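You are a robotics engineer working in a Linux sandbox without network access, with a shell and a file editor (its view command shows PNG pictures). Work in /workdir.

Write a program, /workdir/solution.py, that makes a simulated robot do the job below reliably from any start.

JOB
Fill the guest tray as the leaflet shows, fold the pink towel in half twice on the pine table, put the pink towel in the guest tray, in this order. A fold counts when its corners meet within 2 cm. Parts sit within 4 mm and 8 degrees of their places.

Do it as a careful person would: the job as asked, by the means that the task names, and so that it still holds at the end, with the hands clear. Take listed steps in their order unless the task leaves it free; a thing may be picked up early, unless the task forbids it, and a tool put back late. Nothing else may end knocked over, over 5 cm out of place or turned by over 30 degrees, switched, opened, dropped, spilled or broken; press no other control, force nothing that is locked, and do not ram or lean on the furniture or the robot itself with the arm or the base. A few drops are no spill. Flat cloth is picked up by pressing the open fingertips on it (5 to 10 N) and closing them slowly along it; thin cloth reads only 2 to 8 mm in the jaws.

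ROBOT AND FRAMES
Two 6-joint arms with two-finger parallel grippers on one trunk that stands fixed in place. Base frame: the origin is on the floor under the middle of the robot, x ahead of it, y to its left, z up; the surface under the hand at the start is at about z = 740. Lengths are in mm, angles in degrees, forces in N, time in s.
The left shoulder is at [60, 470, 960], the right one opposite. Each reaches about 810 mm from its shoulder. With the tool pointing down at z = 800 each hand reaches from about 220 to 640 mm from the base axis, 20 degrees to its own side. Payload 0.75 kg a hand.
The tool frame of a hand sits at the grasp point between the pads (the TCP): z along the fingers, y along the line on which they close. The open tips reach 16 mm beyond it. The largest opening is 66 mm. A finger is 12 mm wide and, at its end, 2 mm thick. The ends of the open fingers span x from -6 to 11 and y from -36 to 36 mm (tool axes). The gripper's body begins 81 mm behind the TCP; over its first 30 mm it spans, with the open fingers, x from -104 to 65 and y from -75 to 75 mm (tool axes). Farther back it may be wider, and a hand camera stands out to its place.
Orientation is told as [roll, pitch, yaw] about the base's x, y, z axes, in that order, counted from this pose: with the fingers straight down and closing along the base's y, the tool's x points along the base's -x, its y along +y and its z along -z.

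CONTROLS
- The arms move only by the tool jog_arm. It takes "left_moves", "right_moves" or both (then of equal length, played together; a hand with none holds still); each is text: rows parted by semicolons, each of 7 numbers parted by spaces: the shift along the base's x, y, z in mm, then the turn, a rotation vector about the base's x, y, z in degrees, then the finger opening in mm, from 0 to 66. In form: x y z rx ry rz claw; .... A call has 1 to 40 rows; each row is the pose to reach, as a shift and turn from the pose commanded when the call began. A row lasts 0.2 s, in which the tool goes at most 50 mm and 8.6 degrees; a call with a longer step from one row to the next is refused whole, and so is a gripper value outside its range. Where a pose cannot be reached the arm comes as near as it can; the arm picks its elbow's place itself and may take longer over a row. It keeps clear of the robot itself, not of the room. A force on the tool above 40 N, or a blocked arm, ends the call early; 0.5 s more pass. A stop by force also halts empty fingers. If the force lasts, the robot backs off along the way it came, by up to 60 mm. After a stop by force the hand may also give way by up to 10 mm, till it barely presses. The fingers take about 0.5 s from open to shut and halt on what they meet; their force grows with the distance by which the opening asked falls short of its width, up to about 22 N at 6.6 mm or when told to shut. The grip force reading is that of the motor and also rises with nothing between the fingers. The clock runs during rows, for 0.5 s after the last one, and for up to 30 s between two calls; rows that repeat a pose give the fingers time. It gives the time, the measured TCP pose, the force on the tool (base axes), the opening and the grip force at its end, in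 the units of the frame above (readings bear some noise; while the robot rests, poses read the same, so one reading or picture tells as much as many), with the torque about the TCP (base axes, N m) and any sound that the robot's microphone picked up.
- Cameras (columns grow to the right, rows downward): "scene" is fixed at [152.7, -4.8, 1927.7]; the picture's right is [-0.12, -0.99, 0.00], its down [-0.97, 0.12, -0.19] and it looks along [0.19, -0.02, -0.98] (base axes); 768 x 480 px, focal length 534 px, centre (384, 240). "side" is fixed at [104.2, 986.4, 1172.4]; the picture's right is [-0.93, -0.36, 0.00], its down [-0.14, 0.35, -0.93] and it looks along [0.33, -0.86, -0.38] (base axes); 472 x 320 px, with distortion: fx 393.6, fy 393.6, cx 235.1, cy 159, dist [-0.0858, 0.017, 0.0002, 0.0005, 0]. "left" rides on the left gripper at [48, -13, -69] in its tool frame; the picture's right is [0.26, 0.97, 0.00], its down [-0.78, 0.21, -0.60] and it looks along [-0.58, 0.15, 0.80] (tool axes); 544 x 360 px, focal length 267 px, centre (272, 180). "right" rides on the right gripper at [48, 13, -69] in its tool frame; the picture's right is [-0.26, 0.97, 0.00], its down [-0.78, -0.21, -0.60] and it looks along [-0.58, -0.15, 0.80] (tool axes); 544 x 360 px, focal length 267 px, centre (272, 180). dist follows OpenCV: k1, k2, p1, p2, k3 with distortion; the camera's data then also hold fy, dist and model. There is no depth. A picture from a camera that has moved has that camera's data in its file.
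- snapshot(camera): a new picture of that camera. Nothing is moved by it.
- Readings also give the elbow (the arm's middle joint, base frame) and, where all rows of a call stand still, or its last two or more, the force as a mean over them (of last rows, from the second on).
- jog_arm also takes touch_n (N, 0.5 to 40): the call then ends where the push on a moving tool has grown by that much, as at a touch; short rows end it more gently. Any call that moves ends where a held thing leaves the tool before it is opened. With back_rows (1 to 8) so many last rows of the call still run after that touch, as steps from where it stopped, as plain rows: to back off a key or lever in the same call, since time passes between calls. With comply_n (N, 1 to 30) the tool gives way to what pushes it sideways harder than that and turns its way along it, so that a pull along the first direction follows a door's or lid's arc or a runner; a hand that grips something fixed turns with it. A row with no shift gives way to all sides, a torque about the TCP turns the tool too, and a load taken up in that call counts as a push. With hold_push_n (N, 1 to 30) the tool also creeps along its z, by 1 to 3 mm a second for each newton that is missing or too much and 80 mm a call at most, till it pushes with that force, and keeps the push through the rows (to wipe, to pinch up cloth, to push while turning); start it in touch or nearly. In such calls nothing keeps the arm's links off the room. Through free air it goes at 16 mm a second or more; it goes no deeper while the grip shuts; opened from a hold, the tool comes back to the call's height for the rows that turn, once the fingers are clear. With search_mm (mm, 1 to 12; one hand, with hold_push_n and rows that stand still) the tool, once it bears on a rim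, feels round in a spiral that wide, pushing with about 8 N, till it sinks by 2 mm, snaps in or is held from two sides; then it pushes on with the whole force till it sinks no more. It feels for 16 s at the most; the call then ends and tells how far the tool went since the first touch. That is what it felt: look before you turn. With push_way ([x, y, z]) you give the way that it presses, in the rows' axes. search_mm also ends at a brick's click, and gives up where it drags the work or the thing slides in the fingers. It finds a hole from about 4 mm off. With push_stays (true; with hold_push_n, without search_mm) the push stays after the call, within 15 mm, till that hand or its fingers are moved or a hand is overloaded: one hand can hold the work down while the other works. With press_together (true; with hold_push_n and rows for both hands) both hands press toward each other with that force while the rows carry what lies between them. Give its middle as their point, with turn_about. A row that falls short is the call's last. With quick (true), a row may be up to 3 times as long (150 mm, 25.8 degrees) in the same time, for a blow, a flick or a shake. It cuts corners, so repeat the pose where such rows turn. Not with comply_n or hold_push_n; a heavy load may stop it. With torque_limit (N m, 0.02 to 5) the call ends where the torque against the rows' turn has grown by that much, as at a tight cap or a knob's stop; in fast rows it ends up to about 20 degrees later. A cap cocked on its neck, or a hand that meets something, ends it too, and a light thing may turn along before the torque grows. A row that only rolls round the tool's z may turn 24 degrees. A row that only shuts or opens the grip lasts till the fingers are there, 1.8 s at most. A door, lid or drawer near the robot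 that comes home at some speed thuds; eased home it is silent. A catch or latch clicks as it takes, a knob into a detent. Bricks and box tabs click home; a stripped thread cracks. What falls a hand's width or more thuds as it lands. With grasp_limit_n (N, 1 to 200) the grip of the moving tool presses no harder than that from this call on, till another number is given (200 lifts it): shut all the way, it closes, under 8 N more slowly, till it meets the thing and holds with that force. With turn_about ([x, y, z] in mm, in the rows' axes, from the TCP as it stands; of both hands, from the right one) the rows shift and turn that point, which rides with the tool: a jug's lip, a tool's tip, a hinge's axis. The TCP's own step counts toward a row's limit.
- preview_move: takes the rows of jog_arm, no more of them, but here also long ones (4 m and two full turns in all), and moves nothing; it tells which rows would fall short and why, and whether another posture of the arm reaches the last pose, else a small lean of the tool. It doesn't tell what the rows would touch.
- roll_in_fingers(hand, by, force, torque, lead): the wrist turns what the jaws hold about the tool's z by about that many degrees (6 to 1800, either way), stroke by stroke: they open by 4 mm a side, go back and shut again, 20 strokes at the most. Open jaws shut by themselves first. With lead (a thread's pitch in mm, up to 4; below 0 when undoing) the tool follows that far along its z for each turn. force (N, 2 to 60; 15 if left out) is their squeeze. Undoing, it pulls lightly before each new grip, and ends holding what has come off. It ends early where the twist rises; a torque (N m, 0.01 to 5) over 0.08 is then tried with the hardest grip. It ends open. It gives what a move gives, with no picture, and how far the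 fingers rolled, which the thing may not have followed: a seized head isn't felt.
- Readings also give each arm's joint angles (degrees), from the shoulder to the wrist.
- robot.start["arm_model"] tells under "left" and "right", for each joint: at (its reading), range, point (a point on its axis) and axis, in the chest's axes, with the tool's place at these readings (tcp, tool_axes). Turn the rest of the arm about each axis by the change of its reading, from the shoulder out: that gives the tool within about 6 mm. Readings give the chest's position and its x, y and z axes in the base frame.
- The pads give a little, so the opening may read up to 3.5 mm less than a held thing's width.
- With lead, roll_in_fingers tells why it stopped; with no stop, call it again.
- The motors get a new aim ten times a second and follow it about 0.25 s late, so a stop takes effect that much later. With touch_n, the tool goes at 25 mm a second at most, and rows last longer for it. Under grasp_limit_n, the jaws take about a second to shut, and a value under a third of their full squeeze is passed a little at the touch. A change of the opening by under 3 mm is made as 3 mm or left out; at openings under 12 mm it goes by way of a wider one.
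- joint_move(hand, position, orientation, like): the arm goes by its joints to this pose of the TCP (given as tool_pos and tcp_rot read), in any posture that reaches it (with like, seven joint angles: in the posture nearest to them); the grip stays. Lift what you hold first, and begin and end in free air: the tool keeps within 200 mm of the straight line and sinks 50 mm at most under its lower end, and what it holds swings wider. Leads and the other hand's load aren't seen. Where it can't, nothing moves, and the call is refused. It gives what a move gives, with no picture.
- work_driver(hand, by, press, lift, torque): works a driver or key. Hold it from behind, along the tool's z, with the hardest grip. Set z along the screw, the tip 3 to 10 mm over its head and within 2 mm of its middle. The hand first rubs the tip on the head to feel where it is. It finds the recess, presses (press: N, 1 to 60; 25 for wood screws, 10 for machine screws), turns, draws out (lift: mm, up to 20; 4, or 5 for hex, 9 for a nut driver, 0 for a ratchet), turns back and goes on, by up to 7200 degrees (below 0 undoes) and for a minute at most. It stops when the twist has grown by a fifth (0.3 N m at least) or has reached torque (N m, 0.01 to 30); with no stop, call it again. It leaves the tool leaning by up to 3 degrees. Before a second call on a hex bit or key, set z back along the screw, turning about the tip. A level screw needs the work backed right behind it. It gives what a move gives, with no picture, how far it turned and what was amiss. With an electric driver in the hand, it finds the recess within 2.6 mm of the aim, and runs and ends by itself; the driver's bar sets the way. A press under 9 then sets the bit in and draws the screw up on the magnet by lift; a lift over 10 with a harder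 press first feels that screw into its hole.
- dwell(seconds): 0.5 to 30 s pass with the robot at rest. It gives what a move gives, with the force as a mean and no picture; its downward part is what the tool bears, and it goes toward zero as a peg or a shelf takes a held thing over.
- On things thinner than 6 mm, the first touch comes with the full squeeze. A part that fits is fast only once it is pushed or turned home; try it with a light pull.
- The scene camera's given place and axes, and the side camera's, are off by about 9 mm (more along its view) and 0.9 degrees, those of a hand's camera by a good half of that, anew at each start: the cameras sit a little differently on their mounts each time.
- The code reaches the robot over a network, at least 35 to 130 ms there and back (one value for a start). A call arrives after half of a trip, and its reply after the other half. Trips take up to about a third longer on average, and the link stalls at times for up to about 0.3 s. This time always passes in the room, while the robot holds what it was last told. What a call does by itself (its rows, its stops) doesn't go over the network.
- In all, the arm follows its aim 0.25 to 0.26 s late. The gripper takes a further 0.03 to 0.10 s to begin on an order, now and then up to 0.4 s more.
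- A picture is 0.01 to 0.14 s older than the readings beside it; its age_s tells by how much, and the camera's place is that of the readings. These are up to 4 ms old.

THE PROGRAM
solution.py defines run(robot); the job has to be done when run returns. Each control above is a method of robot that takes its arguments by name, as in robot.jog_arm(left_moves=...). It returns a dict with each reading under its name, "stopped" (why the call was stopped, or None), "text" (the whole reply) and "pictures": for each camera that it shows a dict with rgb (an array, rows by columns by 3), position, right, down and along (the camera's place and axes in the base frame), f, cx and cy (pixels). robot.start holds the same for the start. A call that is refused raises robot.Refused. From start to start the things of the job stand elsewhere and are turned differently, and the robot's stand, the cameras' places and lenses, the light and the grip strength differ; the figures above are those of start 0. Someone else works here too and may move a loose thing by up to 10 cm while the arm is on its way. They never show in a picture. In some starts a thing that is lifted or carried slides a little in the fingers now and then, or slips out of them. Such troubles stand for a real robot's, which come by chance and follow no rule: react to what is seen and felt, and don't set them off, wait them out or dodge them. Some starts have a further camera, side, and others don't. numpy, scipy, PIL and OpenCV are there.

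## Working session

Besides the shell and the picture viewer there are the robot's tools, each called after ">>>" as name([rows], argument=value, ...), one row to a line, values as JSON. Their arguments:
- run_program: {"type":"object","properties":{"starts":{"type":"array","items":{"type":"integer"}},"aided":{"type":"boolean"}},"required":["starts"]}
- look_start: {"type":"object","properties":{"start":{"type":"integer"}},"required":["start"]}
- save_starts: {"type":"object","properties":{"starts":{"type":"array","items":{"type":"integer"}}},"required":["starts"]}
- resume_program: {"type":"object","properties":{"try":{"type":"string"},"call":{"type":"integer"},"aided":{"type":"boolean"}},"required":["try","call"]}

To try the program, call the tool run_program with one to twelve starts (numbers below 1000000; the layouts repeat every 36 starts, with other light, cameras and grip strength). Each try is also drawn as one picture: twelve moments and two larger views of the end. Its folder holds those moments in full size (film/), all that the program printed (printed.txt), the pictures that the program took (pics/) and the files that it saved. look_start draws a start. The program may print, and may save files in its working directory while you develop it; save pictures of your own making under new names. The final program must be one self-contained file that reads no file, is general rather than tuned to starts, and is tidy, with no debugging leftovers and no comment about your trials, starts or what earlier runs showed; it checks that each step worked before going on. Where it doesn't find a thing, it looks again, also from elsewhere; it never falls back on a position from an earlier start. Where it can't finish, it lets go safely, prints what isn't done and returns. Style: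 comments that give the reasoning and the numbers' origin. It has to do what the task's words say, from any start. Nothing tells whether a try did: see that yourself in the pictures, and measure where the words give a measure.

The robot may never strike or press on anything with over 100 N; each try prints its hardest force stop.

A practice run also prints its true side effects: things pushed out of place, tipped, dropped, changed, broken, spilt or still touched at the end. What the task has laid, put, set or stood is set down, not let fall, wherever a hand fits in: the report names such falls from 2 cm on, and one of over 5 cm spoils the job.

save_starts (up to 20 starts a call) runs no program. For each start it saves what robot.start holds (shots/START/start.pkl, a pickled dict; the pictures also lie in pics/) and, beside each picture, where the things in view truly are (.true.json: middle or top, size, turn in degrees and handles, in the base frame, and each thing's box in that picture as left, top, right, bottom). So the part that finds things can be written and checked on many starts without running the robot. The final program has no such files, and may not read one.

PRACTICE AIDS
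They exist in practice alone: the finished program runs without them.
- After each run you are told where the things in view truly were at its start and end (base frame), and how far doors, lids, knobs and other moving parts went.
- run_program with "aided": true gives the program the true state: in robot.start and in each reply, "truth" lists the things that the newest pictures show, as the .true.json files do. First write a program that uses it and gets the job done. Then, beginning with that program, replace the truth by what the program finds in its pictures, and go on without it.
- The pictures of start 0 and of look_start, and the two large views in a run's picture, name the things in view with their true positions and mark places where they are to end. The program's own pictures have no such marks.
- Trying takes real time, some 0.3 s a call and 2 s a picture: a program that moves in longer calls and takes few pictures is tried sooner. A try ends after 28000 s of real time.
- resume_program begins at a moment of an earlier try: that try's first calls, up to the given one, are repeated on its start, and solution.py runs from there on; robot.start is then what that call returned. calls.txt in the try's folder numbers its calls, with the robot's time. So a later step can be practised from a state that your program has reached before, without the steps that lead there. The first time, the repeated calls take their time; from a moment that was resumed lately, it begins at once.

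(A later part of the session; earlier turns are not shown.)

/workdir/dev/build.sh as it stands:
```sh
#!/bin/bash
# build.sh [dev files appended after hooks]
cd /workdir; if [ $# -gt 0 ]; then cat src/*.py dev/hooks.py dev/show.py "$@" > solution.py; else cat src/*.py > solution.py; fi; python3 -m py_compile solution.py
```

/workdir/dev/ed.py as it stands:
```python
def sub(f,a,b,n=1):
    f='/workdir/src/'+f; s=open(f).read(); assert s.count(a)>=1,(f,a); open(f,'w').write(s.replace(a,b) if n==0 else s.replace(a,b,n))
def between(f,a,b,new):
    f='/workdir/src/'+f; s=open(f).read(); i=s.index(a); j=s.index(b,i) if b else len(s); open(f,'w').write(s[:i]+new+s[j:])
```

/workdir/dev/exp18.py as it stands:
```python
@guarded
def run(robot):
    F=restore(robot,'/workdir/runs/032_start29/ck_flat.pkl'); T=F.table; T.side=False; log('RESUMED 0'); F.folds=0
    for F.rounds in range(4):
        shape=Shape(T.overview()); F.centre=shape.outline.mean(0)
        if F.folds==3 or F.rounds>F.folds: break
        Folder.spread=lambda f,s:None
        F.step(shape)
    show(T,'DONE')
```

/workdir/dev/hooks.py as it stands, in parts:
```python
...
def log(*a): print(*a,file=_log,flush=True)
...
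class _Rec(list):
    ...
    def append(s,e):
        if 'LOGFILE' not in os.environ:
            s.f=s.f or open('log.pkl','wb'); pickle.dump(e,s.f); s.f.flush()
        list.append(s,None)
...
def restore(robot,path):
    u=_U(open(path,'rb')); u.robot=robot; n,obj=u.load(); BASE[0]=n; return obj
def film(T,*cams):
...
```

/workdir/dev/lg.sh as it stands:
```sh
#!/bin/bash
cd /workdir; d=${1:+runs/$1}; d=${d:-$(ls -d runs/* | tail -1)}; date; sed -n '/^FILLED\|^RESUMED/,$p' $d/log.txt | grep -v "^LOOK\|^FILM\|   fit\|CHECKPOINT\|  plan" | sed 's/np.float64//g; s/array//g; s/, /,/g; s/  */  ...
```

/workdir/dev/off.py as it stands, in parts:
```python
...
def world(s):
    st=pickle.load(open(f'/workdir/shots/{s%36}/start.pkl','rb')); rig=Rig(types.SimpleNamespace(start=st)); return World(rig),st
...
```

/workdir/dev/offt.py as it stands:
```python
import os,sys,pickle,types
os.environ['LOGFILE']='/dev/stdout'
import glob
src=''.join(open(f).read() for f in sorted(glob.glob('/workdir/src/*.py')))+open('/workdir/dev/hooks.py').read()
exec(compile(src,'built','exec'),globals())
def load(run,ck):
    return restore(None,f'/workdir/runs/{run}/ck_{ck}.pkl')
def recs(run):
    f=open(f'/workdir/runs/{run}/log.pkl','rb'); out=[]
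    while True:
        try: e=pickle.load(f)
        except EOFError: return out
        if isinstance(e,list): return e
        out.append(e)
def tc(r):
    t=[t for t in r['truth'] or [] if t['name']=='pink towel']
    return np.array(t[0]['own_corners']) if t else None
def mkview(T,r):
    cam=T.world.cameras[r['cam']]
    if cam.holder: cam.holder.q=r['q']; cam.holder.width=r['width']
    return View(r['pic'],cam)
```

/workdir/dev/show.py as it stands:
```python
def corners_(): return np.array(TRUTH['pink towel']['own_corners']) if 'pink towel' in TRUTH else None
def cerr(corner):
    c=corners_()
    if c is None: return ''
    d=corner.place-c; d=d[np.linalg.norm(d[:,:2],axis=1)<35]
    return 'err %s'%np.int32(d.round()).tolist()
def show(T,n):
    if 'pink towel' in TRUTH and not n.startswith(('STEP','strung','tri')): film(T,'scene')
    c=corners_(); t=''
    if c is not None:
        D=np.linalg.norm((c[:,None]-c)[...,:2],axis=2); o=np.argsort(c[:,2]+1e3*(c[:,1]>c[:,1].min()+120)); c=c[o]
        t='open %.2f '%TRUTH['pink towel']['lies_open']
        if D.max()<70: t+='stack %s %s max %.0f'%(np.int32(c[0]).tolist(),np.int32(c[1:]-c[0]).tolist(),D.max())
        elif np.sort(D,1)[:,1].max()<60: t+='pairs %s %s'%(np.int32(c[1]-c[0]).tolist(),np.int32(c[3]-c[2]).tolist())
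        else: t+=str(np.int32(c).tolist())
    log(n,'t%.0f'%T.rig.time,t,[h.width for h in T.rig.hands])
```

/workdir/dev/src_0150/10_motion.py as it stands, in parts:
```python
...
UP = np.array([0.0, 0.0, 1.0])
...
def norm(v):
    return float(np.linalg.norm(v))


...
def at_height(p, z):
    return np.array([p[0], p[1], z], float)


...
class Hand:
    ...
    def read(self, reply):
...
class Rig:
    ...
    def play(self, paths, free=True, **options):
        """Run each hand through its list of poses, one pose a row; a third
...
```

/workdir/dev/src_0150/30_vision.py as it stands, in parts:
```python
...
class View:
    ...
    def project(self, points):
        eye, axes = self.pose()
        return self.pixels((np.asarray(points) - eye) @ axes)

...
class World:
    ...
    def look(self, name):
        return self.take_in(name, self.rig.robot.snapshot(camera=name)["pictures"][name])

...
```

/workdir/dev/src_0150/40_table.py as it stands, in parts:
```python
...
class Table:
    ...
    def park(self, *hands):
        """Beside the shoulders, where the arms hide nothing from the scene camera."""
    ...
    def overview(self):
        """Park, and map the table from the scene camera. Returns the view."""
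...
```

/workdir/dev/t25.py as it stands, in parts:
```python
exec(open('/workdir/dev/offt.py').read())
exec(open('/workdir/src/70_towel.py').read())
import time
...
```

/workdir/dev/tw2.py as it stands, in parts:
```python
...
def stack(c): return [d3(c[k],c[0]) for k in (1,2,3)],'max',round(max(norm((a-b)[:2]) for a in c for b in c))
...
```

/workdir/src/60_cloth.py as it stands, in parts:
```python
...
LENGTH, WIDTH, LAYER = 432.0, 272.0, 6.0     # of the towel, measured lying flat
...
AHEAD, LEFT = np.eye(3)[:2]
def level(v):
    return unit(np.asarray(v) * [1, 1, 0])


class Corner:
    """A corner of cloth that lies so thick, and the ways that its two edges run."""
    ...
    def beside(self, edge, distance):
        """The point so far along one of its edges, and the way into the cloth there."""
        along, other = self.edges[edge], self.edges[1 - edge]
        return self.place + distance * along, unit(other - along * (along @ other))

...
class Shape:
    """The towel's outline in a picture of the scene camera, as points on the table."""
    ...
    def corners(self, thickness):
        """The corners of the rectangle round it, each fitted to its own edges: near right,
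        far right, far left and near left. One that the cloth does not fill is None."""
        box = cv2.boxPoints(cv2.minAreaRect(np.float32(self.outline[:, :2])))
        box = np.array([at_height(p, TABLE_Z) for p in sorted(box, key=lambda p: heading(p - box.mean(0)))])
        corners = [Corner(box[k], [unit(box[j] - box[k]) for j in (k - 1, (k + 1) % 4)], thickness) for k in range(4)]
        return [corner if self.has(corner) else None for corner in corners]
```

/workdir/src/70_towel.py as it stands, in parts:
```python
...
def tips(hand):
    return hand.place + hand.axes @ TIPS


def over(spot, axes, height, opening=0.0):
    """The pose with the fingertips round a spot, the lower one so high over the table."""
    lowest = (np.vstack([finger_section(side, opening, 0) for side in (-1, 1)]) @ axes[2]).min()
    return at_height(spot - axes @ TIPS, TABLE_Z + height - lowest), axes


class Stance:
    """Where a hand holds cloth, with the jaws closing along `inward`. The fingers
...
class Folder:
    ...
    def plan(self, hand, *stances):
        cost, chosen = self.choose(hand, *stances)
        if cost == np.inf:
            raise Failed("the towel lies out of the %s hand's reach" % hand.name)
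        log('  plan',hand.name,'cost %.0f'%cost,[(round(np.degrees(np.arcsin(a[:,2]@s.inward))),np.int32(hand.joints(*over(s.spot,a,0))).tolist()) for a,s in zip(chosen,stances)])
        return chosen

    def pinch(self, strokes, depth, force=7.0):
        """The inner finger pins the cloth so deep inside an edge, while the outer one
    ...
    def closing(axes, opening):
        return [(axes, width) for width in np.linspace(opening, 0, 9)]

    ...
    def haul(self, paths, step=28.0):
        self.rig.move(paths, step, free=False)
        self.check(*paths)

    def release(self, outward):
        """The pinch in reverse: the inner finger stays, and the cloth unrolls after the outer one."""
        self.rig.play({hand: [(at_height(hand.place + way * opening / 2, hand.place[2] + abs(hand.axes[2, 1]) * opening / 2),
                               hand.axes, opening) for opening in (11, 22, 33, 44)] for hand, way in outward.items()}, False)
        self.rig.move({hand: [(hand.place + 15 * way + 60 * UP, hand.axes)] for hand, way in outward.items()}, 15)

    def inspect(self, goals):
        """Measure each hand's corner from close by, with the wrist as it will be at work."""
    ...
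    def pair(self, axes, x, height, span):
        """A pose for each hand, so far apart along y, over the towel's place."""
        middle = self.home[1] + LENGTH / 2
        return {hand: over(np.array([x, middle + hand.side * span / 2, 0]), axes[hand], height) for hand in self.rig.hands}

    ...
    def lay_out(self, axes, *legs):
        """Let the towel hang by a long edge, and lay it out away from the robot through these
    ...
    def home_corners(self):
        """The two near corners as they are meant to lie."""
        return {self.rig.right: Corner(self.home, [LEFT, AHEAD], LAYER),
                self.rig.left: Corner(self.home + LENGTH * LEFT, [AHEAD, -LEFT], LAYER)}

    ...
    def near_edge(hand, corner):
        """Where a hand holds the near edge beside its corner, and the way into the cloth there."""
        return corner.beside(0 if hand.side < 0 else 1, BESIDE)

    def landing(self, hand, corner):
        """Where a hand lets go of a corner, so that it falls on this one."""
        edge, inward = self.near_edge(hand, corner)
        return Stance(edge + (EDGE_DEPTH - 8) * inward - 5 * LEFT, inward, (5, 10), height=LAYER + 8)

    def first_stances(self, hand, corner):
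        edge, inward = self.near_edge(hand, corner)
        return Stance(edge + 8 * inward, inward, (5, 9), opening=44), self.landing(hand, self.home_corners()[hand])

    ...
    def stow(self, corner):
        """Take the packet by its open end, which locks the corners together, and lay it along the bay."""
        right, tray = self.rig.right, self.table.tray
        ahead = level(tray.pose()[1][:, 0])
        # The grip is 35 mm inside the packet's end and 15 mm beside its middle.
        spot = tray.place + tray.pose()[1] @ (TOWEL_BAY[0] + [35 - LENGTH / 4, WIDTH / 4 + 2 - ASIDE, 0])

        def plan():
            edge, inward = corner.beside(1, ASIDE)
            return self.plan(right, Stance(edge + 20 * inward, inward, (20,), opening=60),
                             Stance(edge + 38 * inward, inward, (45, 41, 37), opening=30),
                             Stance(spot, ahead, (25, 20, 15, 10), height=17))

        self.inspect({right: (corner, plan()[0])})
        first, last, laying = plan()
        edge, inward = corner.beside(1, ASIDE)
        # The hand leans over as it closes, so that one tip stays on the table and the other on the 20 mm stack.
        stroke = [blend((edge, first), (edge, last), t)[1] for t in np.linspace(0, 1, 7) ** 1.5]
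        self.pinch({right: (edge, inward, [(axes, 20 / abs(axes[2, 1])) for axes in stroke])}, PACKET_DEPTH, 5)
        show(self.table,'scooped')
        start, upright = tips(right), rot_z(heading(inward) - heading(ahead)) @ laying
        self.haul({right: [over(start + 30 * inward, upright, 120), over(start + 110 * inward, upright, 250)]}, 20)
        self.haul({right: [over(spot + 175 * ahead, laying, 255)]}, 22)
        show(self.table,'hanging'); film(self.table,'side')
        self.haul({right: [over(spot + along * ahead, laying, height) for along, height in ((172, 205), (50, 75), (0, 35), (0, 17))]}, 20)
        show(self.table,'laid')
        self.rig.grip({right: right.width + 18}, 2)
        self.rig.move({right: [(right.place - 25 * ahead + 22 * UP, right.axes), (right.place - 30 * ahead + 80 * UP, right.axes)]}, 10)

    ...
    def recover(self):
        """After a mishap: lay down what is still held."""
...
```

```bash
cd /workdir; grep -n "FILM\|LOOK" runs/040_start29/log.txt | tail -9 | cut -c1-60; cat dev/top.py; python3 - <<'E'
import pickle,cv2,numpy as np
R=[];f=open('/workdir/runs/040_start29/log.pkl','rb')
while True:
    try:R.append(pickle.load(f))
    except EOFError:break
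def proj(p,P):
    d=np.array(P)-p['position']; z=d@p['along']; return int(p['cx']+p['f']*(d@p['right'])/z),int(p['cy']+p['f']*(d@p['down'])/z)
ims=[]
sc=[r for r in R if r['cam']=='scene']
for r,c in zip([sc[-7],sc[-5],sc[-3],sc[-1]],[(400,90,750),(400,90,750),(430,-320,750),(430,-320,750)]):
    u,v=proj(r['pic'],c); ims.append(cv2.resize(r['pic']['rgb'][v-80:v+80,u-80:u+80],None,fx=2.2,fy=2.2,interpolation=cv2.INTER_CUBIC))
h=[r for r in R if r['cam']=='right'][-1]['pic']['rgb']
top=np.hstack(ims); h=cv2.resize(h,None,fx=1.2,fy=1.2); b=np.zeros((h.shape[0],top.shape[1],3),np.uint8); b[:,:h.shape[1]]=h
cv2.imwrite('/workdir/view/a.png',np.vstack([top,b])[...,::-1])
E
```

```text
33:FILM 11 t741 ([[331, -11, 743], [330, -11, 749], [316, 40
36:LOOK 12 scene t=753.4 call 40
41:LOOK 13 right t=761.0 call 42
45:FILM 14 t775 ([[344, -16, 745], [345, -18, 751], [344, -1
47:FILM 15 t784 ([[514, -286, 1006], [514, -285, 1016], [528
49:FILM 15 t784 ([[514, -286, 1006], [514, -285, 1016], [528
50:FILM 16 t789 ([[342, -285, 774], [343, -284, 784], [358, 
52:LOOK 17 scene t=801.5 call 57
53:FILM 18 t802 ([[322, -255, 750], [308, -264, 769], [306, 
# top.py run key starts... : top-down crops of the scene pictures that precede log lines beginning with key -> view/a.png
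import sys,re
exec(open('/workdir/dev/offt.py').read())
run,keys=sys.argv[1:3]; keys=tuple(keys.split(',')); S=float(os.environ.get('S',.4)); ims=[]
gx,gy=np.meshgrid(np.arange(660,200,-1/S),np.arange(560,-120,-1/S),indexing='ij'); G=np.stack([gx,gy,gx*0+743],-1)
for s in sys.argv[3:]:
    s,_,sel=s.partition(':')
    D=recs(f'{run}_start{s}'); cks=sorted(glob.glob(f'/workdir/runs/{run}_start{s}/ck_*.pkl')) or [os.environ['CK']]; T=restore(None,cks[0]); T=getattr(T,'table',T); n=None; mine=[]
    for l in open(f'/workdir/runs/{run}_start{s}/log.txt'):
        if l.startswith(('LOOK','FILM')) and D[int(l.split()[1])]['cam']=='scene': n=int(l.split()[1])
        if l.strip().startswith(keys):
            v=mkview(T,D[n]); uv=v.project(G).astype(np.float32)
            im=cv2.remap(D[n]['pic']['rgb'][...,::-1].copy(),uv[...,0],uv[...,1],cv2.INTER_CUBIC)
            c=tc(D[n])
            for k,p in enumerate(c if c is not None else []): cv2.putText(im,str(k),(int((560-p[1])*S)-4,int((660-p[0])*S)+4),0,.4,(255,0,0))
            cv2.putText(im,'%s#%d %s'%(s,n,' '.join(l.split()[:2])[:16]),(2,11),0,.4,(0,0,0)); mine.append(im)
    ims+=eval('mine[%s]'%sel.replace('-',':')) if sel else mine
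    del D
cols=int(1640//ims[0].shape[1]); h,w=ims[0].shape[:2]
M=np.zeros(((len(ims)+cols-1)//cols*h,min(cols,len(ims))*w,3),np.uint8)
for k,i in enumerate(ims): M[k//cols*h:k//cols*h+h,k%cols*w:k%cols*w+w]=i
cv2.imwrite('/workdir/view/a.png',M); print(len(ims))
```

View /workdir/view/a.png

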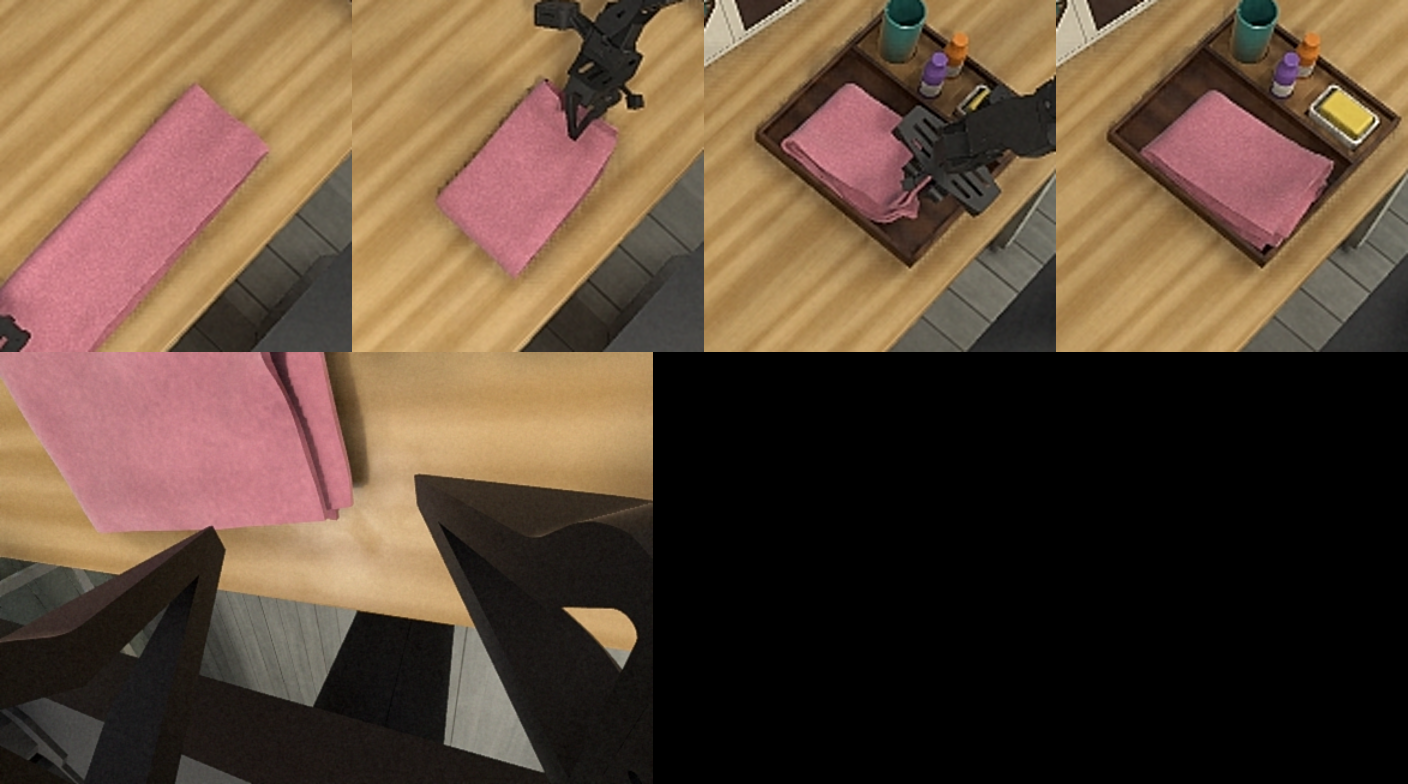

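```bash
cd /workdir; grep "plan right" runs/040_start29/log.txt | tail -1; cat > /tmp/e.py <<'E'
exec(open('/workdir/dev/ed.py').read())
f='70_towel.py'
sub(f,"[35 - LENGTH / 4,","[42 - LENGTH / 4,")
sub(f,"over(spot + 175 * ahead, laying, 255)","over(spot + 210 * ahead, laying, 255)")
sub(f,"((172, 205), (50, 75), (0, 35), (0, 17))","((205, 205), (50, 70), (0, 35), (0, 22))")
sub(f,"(25, 20, 15, 10), height=17","(35, 30, 25, 20, 15, 10), height=22")
E
python3 /tmp/e.py; dev/build.sh dev/exp18.py
```

```text
  plan right cost 20 [(20, [49, 50, 72, 20, 45, 28]), (45, [44, 51, 83, 69, 37, -19]), (15, [29, 21, 133, -31, 14, 150])]
```

>>> resume_program(try="032_start29", call=434, aided=true)

```text
start 29: the program ran to its end; ended at 799 s after 59 calls; force stops 0; side effects: none; picture: runs/041_start29/film.png
truly, at the start (base frame, mm): soap dish middle [442.0, 399.0, 750.0], turned -50.0 degrees; guest soap middle [653.0, 260.0, 752.0], turned 67.0 degrees; tumbler middle [552.0, 171.0, 784.0], turned 143.0 degrees; guest lotion middle [301.0, 148.0, 780.0], turned 109.0 degrees; guest shampoo middle [532.0, 280.0, 780.0], turned 28.0 degrees; pink towel middle [470.0, 4.0, 760.0], its own corners [[352.0, 36.0, 743.0], [432.0, -59.0, 743.0], [567.0, -128.0, 744.0], [370.0, 14.0, 764.0]], 28% lying open; pine table top [615.0, -100.0, 740.0], turned -90.0 degrees; guest tray top [445.0, -338.0, 745.0], turned -90.0 degrees
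truly, at the end (base frame, mm): soap dish middle [367.0, -481.0, 755.0], turned 90.0 degrees; guest soap middle [365.0, -483.0, 761.0], turned 90.0 degrees; tumbler middle [536.0, -481.0, 789.0], turned 16.0 degrees; guest lotion middle [459.0, -460.0, 784.0], turned -36.0 degrees; guest shampoo middle [458.0, -503.0, 784.0], turned -71.0 degrees; pink towel middle [491.0, -321.0, 763.0], its own corners [[374.0, -257.0, 748.0], [371.0, -283.0, 751.0], [511.0, -298.0, 798.0], [545.0, -302.0, 776.0]], 26% lying open; pine table top [615.0, -100.0, 740.0], turned -90.0 degrees; guest tray top [445.0, -338.0, 745.0], turned -90.0 degrees; guest tray middle [445.0, -385.0, 752.0], turned -90.0 degrees
```

```bash
cd /workdir; dev/lg.sh | grep -v "inspect\|hover\|sides\|RESUMED"; grep "plan right" $(ls -d runs/* | tail -1)/log.txt | tail -1
```

```text
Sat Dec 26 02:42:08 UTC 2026
STEP folds 0 area 1.04 [3,3,3,5] t685 open 1.00 [[569,1,743],[293,11,743],[324,445,743],[597,430,745]] [27.4,26.7]
 closed [(4.2,27,5),(3.1,32,3)]
half [np.True_,np.True_] [(([309.5, -7.9,740. ]),5,'err [[-2,-4,-4]]'),(([331.7,425.6,740. ]),3,'err [[-2,-1,-3]]')] t713 open 0.71 [[312,-4,744],[499,8,832],[334,427,743],[495,415,850]] [2.
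 landed [([-0.6,-0.1,0.1],4.0),([-0.1,0.0,1.5],2.9)]
landed t717 open 0.50 pairs [21,3,6] [21,-14,19] [2.9,4.0]
STEP folds 1 area 0.52 [4,2,3,3] t725 open 0.51 pairs [18,10,4] [-4,-8,9] [44.2,44.2]
 closed [(5.5,28,6)]
pinched t742 open 0.51 pairs [18,10,4] [-20,-19,32] [4.3,44.2]
 landed [ 2.8 -1.7 4.6] 4.5
STEP folds 2 area 0.27 [1,1,7,4] t754 open 0.27 stack [307,-12,744] [[19,11,3],[-1,-3,24],[4,3,28]] max 24 [43.9,44.2]
 closed [(12.8,42,10)]
scooped t777 open 0.25 stack [321,-4,743] [[1,-13,16],[8,-2,18],[-12,1,50]] max 20 [43.9,12.3]
hanging t786 open 0.09 stack [561,-284,973] [[-12,-3,21],[0,-5,24],[2,12,58]] max 21 [43.9,11.4]
laid t790 open 0.20 stack [434,-283,819] [[-12,-3,20],[-1,-5,23],[-1,12,54]] max 19 [43.9,11.4]
DONE t798 open 0.26 pairs [-3,-26,3] [-34,4,22] [43.9,29.8]
  plan right cost 25 [(20, [56, 44, 85, 4, 28, 59]), (41, [53, 43, 97, 95, 12, -29]), (35, [42, 25, 139, -102, 29, -126])]
```

```bash
cd /workdir; cat dev/pin.py | head -40
```

```text
def near_truth():
    c=corners_(); o=np.argsort(c[:,0])[:2]; o=o[np.argsort(c[o,1])]
    return [(k,level(unit(c[k-1]-c[k])+unit(c[(k+1)%4]-c[k]))) for k in o]
def trial(F,name,cx,cy,ang,W,lean=0,comp=0,force=7,n=16,pics=True,push=True):
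    """centre at (cx along the short edge, cy along the long edge) from the corner; closing at ang from the short edge toward the long one"""
    T,rig=F.table,F.rig; c=corners_(); N=dict(zip((rig.right,rig.left),near_truth())); rows={}; B={}; D={}
    for h,(k,u) in N.items():
        ex,ey=rot_z(45*h.side)@u,rot_z(-45*h.side)@u; B[h]=np.array([ex,ey,UP]); d=rot_z(-ang*h.side)@ex; ctr=at_height(c[k],740)+cx*ex+cy*ey
        D[h]=d; a=F.plan(h,Stance(ctr,d,(lean,lean+4,lean+8,lean+14),opening=W))[0]
        rows[h]=[(*over(ctr+d*comp*(W-w)/2,a,1,w),w) for w in np.linspace(W,0,n+1)]
    T.travel({h:(*raised(p[0],30),p[0][2]) for h,p in rows.items()},15)
    for h,p in rows.items(): rig.approach(h,raised(p[0],4))
    t0={h:tips(h) for h in N}
    rig.play({h:p[:1]*4+p+p[-1:] for h,p in rows.items()},False,hold_push_n=force,push_way=[0,0,-1])
    st=rig.stopped
    if any(h.opening for h in N): rig.grip({h:0 for h in N},3)
    t1={h:tips(h) for h in N}; w1={h:h.width for h in N}
    for h in N: rig.jump(h,*raised(h.pose(),30))
    rig.move({h:[over(t1[h],rows[h][0][1],40)] for h in N},15,free=False)
    if pics: film(T,'left','right')
    c1=corners_(); d1={h:B[h]@(c1[k]-tips(h)) for h,(k,u) in N.items()}; w={h:h.width for h in N}
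    back={h:[raised(p[-1],z) for z in (22,12,8)]+[(*raised(r,7),r[2]) for r in p[::-max(1,n//4)]] for h,p in rows.items()}
    rig.play(back,False); rig.move({h:[(h.place-15*D[h]+60*UP,h.axes)] for h in N},15); c2=corners_()
    i=lambda v:np.int32(np.round(v)).tolist()
    for h,(k,u) in N.items(): log('TRIAL',name,h.name[0],'z0',int(c[k][2]-740),'lean',round(np.degrees(np.arcsin(abs(rows[h][0][1][2,1])))),'went',i(B[h]@(t1[h]-t0[h])),'z',round(t1[h][2]-740),'w',w1[h],w[h],'corner',i(d1[h]),'after',i(B[h]@(c2[k]-c[k])),'STOP' if st else '')
def resumed(robot,path):
    F=restore(robot,path); T=F.table; T.side=False; log('RESUMED 0'); film(T,'scene'); T.towel=T.towel&False; return F

def edge(F,way,depth,W,lean,aside=14,force=7,n=8,**k):
    m=depth-W/2
    cx,cy,ang={'x':(m,aside,0),'y':(aside,m,90),'b':(m*.707,m*.707,45)}[way]
    trial(F,'%s d%d W%d l%d a%d f%d'%(way,depth,W,lean,aside,force),cx,cy,ang,W,lean,1,force,n,**k)
```

```bash
cd /workdir; cat > dev/exp20.py <<'E'
def near_two(F):
    c=corners_(); o=np.argsort(c[:,0])[:2]; o=o[np.argsort(c[o,1])]; u=level(c[o[1]]-c[o[0]]); a=np.cross(u,UP)
    return {F.rig.right:(o[0],Corner(at_height(c[o[0]],740)+[-2,-3,0],[u,a],6)),F.rig.left:(o[1],Corner(at_height(c[o[1]],740)+[-3,-2,0],[a,-u],6))}
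@guarded
def run(robot):
    F=restore(robot,'/workdir/runs/032_start29/ck_flat.pkl'); T=F.table; T.side=False; log('RESUMED 0'); rig=F.rig
    film(T,'scene'); T.towel=T.towel&False; i=lambda v:np.int32(np.round(v)).tolist()
    V=[(5,14,30),(-15,14,30),(-30,14,30),(5,24,30),(-15,22,30),(-15,16,24),(-15,16,38)]
    for lean,h,depth in [v for v in V for _ in range(2)]:
      try:
        N=near_two(F); held={hand:n[1] for hand,n in N.items()}
        plans={hand:F.plan(hand,F.first_stances(hand,c)[0],Stance(F.landing(hand,F.home_corners()[hand]).spot,AHEAD,(lean,),height=h)) for hand,c in held.items()}
        F.pinch({hand:(*F.near_edge(hand,c),F.closing(plans[hand][0],44)) for hand,c in held.items()},depth)
        axes={hand:plans[hand][1] for hand in rig.hands}
        F.lay_out({hand:plans[hand][0] for hand in rig.hands},(175,100)); film(T,'scene')
        low={hand:n[1] for hand,n in near_two(F).items()}
        spots={hand:F.landing(hand,c).spot+55*AHEAD for hand,c in low.items()}
        F.haul({hand:[over(s+d*AHEAD,axes[hand],z) for d,z in ((55,80),(25,45),(0,h+10),(0,h))] for hand,s in spots.items()},16)
        c1=corners_(); t={hand:tips(hand) for hand in rig.hands}; w={hand:hand.width for hand in rig.hands}
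        F.release({hand:-AHEAD for hand in rig.hands}); film(T,'scene'); c2=corners_()
        log('NOTE',(lean,h,depth),*['| %s%d w%.1f %s -> %s'%(hand.name[0],k,w[hand],i(c1[k]-t[hand]),i(c2[k]-at_height(t[hand],740))) for hand,(k,_) in N.items()])
      except Failed as e:
        log('NOTE',(lean,h,depth),e); F.centre=np.array([400,200,740.]); F.recover(); T.park(); film(T,'scene')
E
dev/build.sh dev/exp20.py
```

```text
(no output)
```

>>> resume_program(try="032_start29", call=434, aided=true)

```text
start 29: the program ran to its end; ended at 1075 s after 210 calls; force stops 1, the hardest at 40 N; side effects: none; picture: runs/042_start29/film.png
truly, at the start (base frame, mm): soap dish middle [442.0, 399.0, 750.0], turned -50.0 degrees; guest soap middle [653.0, 260.0, 752.0], turned 67.0 degrees; tumbler middle [552.0, 171.0, 784.0], turned 143.0 degrees; guest lotion middle [301.0, 148.0, 780.0], turned 109.0 degrees; guest shampoo middle [532.0, 280.0, 780.0], turned 28.0 degrees; pink towel middle [470.0, 4.0, 760.0], its own corners [[352.0, 36.0, 743.0], [432.0, -59.0, 743.0], [567.0, -128.0, 744.0], [370.0, 14.0, 764.0]], 28% lying open; pine table top [615.0, -100.0, 740.0], turned -90.0 degrees; guest tray top [445.0, -338.0, 745.0], turned -90.0 degrees
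truly, at the end (base frame, mm): soap dish middle [367.0, -481.0, 755.0], turned 90.0 degrees; guest soap middle [365.0, -483.0, 761.0], turned 90.0 degrees; tumbler middle [536.0, -481.0, 789.0], turned 16.0 degrees; guest lotion middle [459.0, -460.0, 784.0], turned -36.0 degrees; guest shampoo middle [458.0, -503.0, 784.0], turned -71.0 degrees; pink towel middle [429.0, 211.0, 747.0], its own corners [[361.0, -5.0, 743.0], [411.0, 1.0, 749.0], [391.0, 420.0, 749.0], [339.0, 431.0, 743.0]], 62% lying open; pine table top [615.0, -100.0, 740.0], turned -90.0 degrees; guest tray top [445.0, -338.0, 745.0], turned -90.0 degrees; guest tray middle [445.0, -385.0, 752.0], turned -90.0 degrees
```

```bash
cd /workdir; dev/lg.sh | grep -v "closed"
```

```text
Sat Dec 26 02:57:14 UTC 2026
RESUMED 0
NOTE (5,14,30) | r1 w4.2 [2,-8,-1] -> [-14,-14,9] | l2 w4.0 [3,16,3] -> [-25,14,9]
NOTE (5,14,30) | r0 w3.8 [28,-20,-10] -> [20,-21,9] | l3 w5.2 [25,14,-6] -> [23,14,11]
STOP stopped in row 9 (right hand): the force on the tool passed its limit at 40 N (the readings are from after the stop); the commanded pose is now the measured one
NOTE (-15,14,30) stopped in row 9 (right hand): the force on the tool passed its limit at 40 N (the readings are from after the stop); the commanded pose is now the measured one
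NOTE (-15,14,30) | r1 w2.9 [1,-9,-1] -> [-24,-12,9] | l2 w2.5 [5,17,9] -> [-29,18,11]
NOTE (-30,14,30) | r0 w3.0 [4,-14,5] -> [-6,-8,20] | l3 w3.9 [4,14,3] -> [-20,11,9]
NOTE (-30,14,30) | r1 w3.1 [2,-8,1] -> [-25,0,9] | l2 w2.7 [7,11,8] -> [-24,15,11]
NOTE (5,24,30) | r0 w4.2 [1,-5,14] -> [-2,-6,27] | l3 w5.4 [2,14,3] -> [-22,15,9]
NOTE (5,24,30) | r1 w3.1 [1,-5,13] -> [-18,0,11] | l2 w3.0 [3,11,2] -> [-15,19,9]
NOTE (-15,22,30) | r0 w5.2 [0,-14,0] -> [-24,-10,13] | l3 w3.8 [3,14,2] -> [-22,20,9]
NOTE (-15,22,30) | r1 w2.9 [3,-9,7] -> [-12,-10,14] | l2 w3.1 [5,11,11] -> [-23,23,9]
NOTE (-15,16,24) | r0 w7.9 [0,-14,1] -> [-30,-9,10] | l3 w6.1 [1,18,2] -> [-32,14,8]
NOTE (-15,16,24) | r1 w1.3 [2,-10,6] -> [-3,-12,18] | l2 w3.9 [5,10,6] -> [-21,10,10]
NOTE (-15,16,38) | r0 w5.4 [0,-12,1] -> [-20,-8,9] | l3 w5.5 [3,14,4] -> [-21,13,9]
NOTE (-15,16,38) | r1 w4.6 [0,-10,0] -> [-26,-7,9] | l2 w3.8 [3,16,6] -> [-22,11,9]
```

```bash
cd /workdir; grep FILM runs/042_start29/log.txt | head -7 | cut -c1-130; cat > dev/near.py <<'E'
# near.py RUN start idx... : top-down crops of the near part of the table -> view/a.png
import sys
exec(open('/workdir/dev/offt.py').read())
run,s=sys.argv[1:3]; S=float(os.environ.get('S',.7)); D=recs(f'{run}_start{s}')
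cks=sorted(glob.glob(f'/workdir/runs/{run}_start{s}/ck_*.pkl')) or ['/workdir/runs/032_start29/ck_flat.pkl']; T=restore(None,cks[0]); T=getattr(T,'table',T)
gx,gy=np.meshgrid(np.arange(540,260,-1/S),np.arange(480,-60,-1/S),indexing='ij'); G=np.stack([gx,gy,gx*0+743],-1); ims=[]
for n in map(int,sys.argv[3:]):
    v=mkview(T,D[n]); uv=v.project(G).astype(np.float32); im=cv2.remap(D[n]['pic']['rgb'][...,::-1].copy(),uv[...,0],uv[...,1],cv2.INTER_CUBIC)
    for k,p in enumerate(tc(D[n]) if tc(D[n]) is not None else []): cv2.circle(im,(int((480-p[1])*S),int((540-p[0])*S)),2,(255,0,0))
    cv2.putText(im,'#%d'%n,(2,11),0,.4,(0,0,0)); ims.append(im)
cols=int(1640//ims[0].shape[1]); ims+=[ims[0]*0]*(-len(ims)%min(cols,len(ims)))
cv2.imwrite('/workdir/view/a.png',np.vstack([np.hstack(ims[k:k+cols]) for k in range(0,len(ims),cols)]))
E
python3 dev/near.py 042 29 1 2 3 4 5 6 7 9
```

```text
(no output)
```

View /workdir/view/a.png

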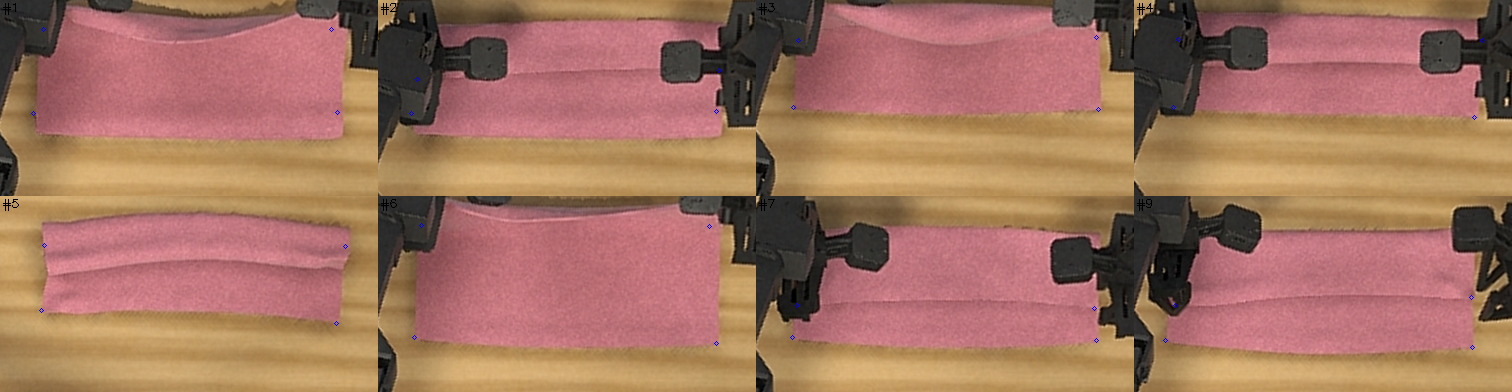

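```bash
cd /workdir; cat > dev/trace.py <<'E'
import pickle,sys,numpy as np
C=pickle.load(open('/workdir/runs/%s/calls.pkl'%sys.argv[1],'rb')); a,b=map(int,sys.argv[2].split('-'))
for n,(name,k,r) in list(enumerate(C))[a:b]:
    if name=='snapshot': continue
    t=[t for t in r.get('truth') or [] if t['name']=='pink towel']
    print(n,name[:5],'t%.1f'%r['time'],'L',np.int32(r['left_tool_pos']).tolist(),r['left_width'],'R',np.int32(r['right_tool_pos']).tolist(),r['right_width'],t and (np.int32(t[0]['own_corners'])-[0,0,740]).tolist(),'SHORT' if 'out of reach' in r['text'] else '')
E
python3 dev/trace.py 042_start29 6-16 | sed 's/, /,/g'; python3 dev/trace.py 042_start29 22-32 | sed 's/, /,/g'
```

```text
6 joint t698.1 L [354,423,758] 5.0 R [314,29,762] 4.6 [[563,-2,3],[317,13,5],[355,441,3],[591,434,5]] 
7 joint t699.5 L [347,424,778] 4.0 R [314,29,763] 4.6 [[563,-2,3],[316,13,6],[348,442,22],[591,434,5]] 
8 jog_a t702.2 L [410,388,956] 4.0 R [405,31,960] 4.2 [[543,-3,3],[409,20,200],[412,407,199],[521,431,3]] 
9 jog_a t704.8 L [256,398,1089] 4.0 R [257,20,1086] 4.2 [[296,-1,83],[259,8,326],[260,418,331],[263,429,89]] 
10 dwell t706.4 L [256,399,1088] 4.0 R [257,20,1085] 4.2 [[306,1,84],[259,8,326],[259,418,330],[258,429,88]] 
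11 jog_a t710.2 L [496,400,859] 4.0 R [493,18,855] 4.2 [[379,-2,3],[498,7,95],[498,418,103],[378,432,3]] 
13 jog_a t713.0 L [454,407,772] 4.0 R [450,12,770] 4.2 [[379,-2,3],[455,-2,11],[455,425,17],[378,432,3]] 
14 jog_a t714.5 L [433,407,773] 44.1 R [430,13,776] 44.2 [[381,-3,3],[439,-8,9],[427,423,9],[378,432,3]] 
15 jog_a t716.3 L [417,407,833] 44.1 R [416,12,836] 44.2 [[381,-3,3],[439,-8,9],[427,423,9],[378,432,3]] 
22 joint t726.8 L [402,412,777] 5.2 R [400,15,767] 3.8 [[405,-5,3],[449,-9,9],[427,421,14],[418,424,3]] 
23 jog_a t729.0 L [408,389,955] 5.2 R [408,34,960] 3.8 [[392,8,155],[416,-1,8],[433,427,11],[390,412,156]] 
24 jog_a t731.7 L [256,400,1088] 5.2 R [257,19,1089] 3.8 [[252,-7,281],[281,-7,135],[263,426,138],[243,421,284]] 
25 dwell t733.3 L [256,400,1087] 5.2 R [257,19,1090] 3.8 [[251,-7,281],[278,-8,135],[270,426,138],[243,421,283]] 
26 jog_a t737.3 L [496,400,859] 5.2 R [490,18,854] 3.8 [[485,-6,46],[384,-9,3],[386,427,3],[482,420,58]] 
28 jog_a t740.0 L [463,401,774] 5.2 R [459,9,779] 3.8 [[490,-17,11],[381,-10,3],[388,425,3],[486,417,10]] 
29 jog_a t741.5 L [444,402,776] 43.9 R [438,10,787] 43.8 [[482,-18,9],[372,-7,3],[386,423,3],[484,417,11]] 
30 jog_a t743.3 L [428,402,836] 43.9 R [423,10,847] 43.8 [[482,-18,9],[372,-7,3],[386,423,3],[484,417,11]] 
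```

```bash
cd /workdir; cat > dev/exp21.py <<'E'
@guarded
def run(robot):
    F=restore(robot,'/workdir/runs/032_start29/ck_flat.pkl'); T=F.table; T.side=False; log('RESUMED 0'); F.folds=0
    rig=F.rig; i=lambda v:np.int32(np.round(v)).tolist()
    shape=Shape(T.overview()); c=shape.corners(LAYER); held={rig.right:c[0],rig.left:c[3]}
    plans = {hand: F.plan(hand, *F.first_stances(hand, corner)) for hand, corner in held.items()}
    F.inspect({hand: (corner, plans[hand][0]) for hand, corner in held.items()})
    F.pinch({hand: (*corner.beside(0 if hand.side<0 else 1,20), F.closing(plans[hand][0], 48)) for hand, corner in held.items()},38)
    axes = {hand: plans[hand][1] for hand in rig.hands}
    full=norm((tips(rig.left)-tips(rig.right))[:2]); log('span',full)
    def low():
        c=corners_(); lo=c[np.argsort(c[:,2])[:2]]; return lo[np.argsort(lo[:,1])]
    def st():
        v=T.world.look('scene'); lo=low(); o=Shape(v).outline
        e=[o[np.abs(o[:,1]-y)<8,0].min() for y in (lo[0][1]+25,210,lo[1][1]-25)]
        return 'edge %s tuck %s'%(i(e),i([lo[0][0]-e[0],lo[1][0]-e[2]]))
    def go(slack,*legs,step=28):
        P=[F.pair(axes,x,h,full-slack) for x,h in legs]; F.haul({hand:[p[hand] for p in P] for hand in rig.hands},step)
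    for n,(slack,kind) in enumerate([(16,'slow'),(2,'slow'),(2,'flick'),(16,'flick')]*4):
        if n: go(8,(490,320),(490,280),(440,215),(330,80),(310,30))
        go(20,(410,200),(340,335)); go(slack,(260,330))
        if kind=='flick': go(slack,(255,290))
        rig.robot.dwell(seconds=1); h=i(low()[:,0]-260)
        if kind=='slow': go(slack,(290,285),(345,220),(495,130),(495,100))
        else:
            P=[F.pair(axes,x,z,full-slack) for x,z in ((320,245),(385,200),(440,165),(475,142),(495,130))]
            rig.play({hand:[p[hand] for p in P] for hand in rig.hands},False,quick=True); go(slack,(495,100))
        log('NOTE',slack,kind,h,st(),[h.width for h in rig.hands])
E
dev/build.sh dev/exp21.py
```

```text
(no output)
```

>>> resume_program(try="032_start29", call=434, aided=true)

```text
start 29: the program ran to its end; ended at 965 s after 121 calls; force stops 0; side effects: guest towel is still touched; picture: runs/043_start29/film.png
truly, at the start (base frame, mm): soap dish middle [442.0, 399.0, 750.0], turned -50.0 degrees; guest soap middle [653.0, 260.0, 752.0], turned 67.0 degrees; tumbler middle [552.0, 171.0, 784.0], turned 143.0 degrees; guest lotion middle [301.0, 148.0, 780.0], turned 109.0 degrees; guest shampoo middle [532.0, 280.0, 780.0], turned 28.0 degrees; pink towel middle [470.0, 4.0, 760.0], its own corners [[352.0, 36.0, 743.0], [432.0, -59.0, 743.0], [567.0, -128.0, 744.0], [370.0, 14.0, 764.0]], 28% lying open; pine table top [615.0, -100.0, 740.0], turned -90.0 degrees; guest tray top [445.0, -338.0, 745.0], turned -90.0 degrees
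truly, at the end (base frame, mm): soap dish middle [367.0, -481.0, 755.0], turned 90.0 degrees; guest soap middle [365.0, -483.0, 761.0], turned 90.0 degrees; tumbler middle [536.0, -481.0, 789.0], turned 16.0 degrees; guest lotion middle [459.0, -460.0, 784.0], turned -36.0 degrees; guest shampoo middle [458.0, -503.0, 784.0], turned -71.0 degrees; pink towel middle [435.0, 212.0, 765.0], its own corners [[311.0, -4.0, 743.0], [496.0, 11.0, 837.0], [496.0, 410.0, 841.0], [324.0, 434.0, 743.0]], 73% lying open; pine table top [615.0, -100.0, 740.0], turned -90.0 degrees; guest tray top [445.0, -338.0, 745.0], turned -90.0 degrees; jar candle middle [905.0, 400.0, 785.0], turned -70.0 degrees; bud vase middle [895.0, 500.0, 815.0], turned -90.0 degrees; guest tray middle [445.0, -385.0, 752.0], turned -90.0 degrees; leaflet middle [808.0, -296.0, 873.0], turned -100.0 degrees
```

```bash
cd /workdir; dev/lg.sh | grep -v "inspect"
```

```text
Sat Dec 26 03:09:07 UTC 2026
RESUMED 0
 closed [(5.2,35,4),(6.1,38,2)]
span 395.65250142626405
NOTE 16 slow [6,-5] edge [340,350,348] tuck [17,32] [4.0,5.2]
NOTE 2 slow [14,-4] edge [334,333,343] tuck [20,11] [3.9,5.2]
NOTE 2 flick [14,10] edge [328,325,330] tuck [4,3] [3.9,5.2]
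NOTE 16 flick [15,7] edge [310,310,319] tuck [3,5] [3.9,5.2]
NOTE 16 slow [26,5] edge [321,320,325] tuck [4,4] [3.9,5.2]
NOTE 2 slow [23,-2] edge [333,328,329] tuck [5,4] [3.9,5.2]
NOTE 2 flick [15,4] edge [314,316,326] tuck [3,4] [3.9,5.2]
NOTE 16 flick [17,0] edge [310,313,321] tuck [4,4] [3.9,5.2]
NOTE 16 slow [22,4] edge [346,326,329] tuck [7,3] [3.9,5.2]
NOTE 2 slow [28,-1] edge [336,332,336] tuck [4,3] [3.9,5.2]
NOTE 2 flick [18,17] edge [312,313,319] tuck [4,5] [3.9,5.2]
NOTE 16 flick [19,4] edge [310,313,321] tuck [4,5] [3.9,5.2]
NOTE 16 slow [24,-3] edge [335,337,343] tuck [15,7] [3.9,5.2]
NOTE 2 slow [28,5] edge [341,342,329] tuck [14,0] [3.9,5.1]
NOTE 2 flick [19,7] edge [310,312,321] tuck [2,5] [3.9,5.0]
NOTE 16 flick [22,15] edge [308,311,319] tuck [3,5] [3.9,5.0]
```

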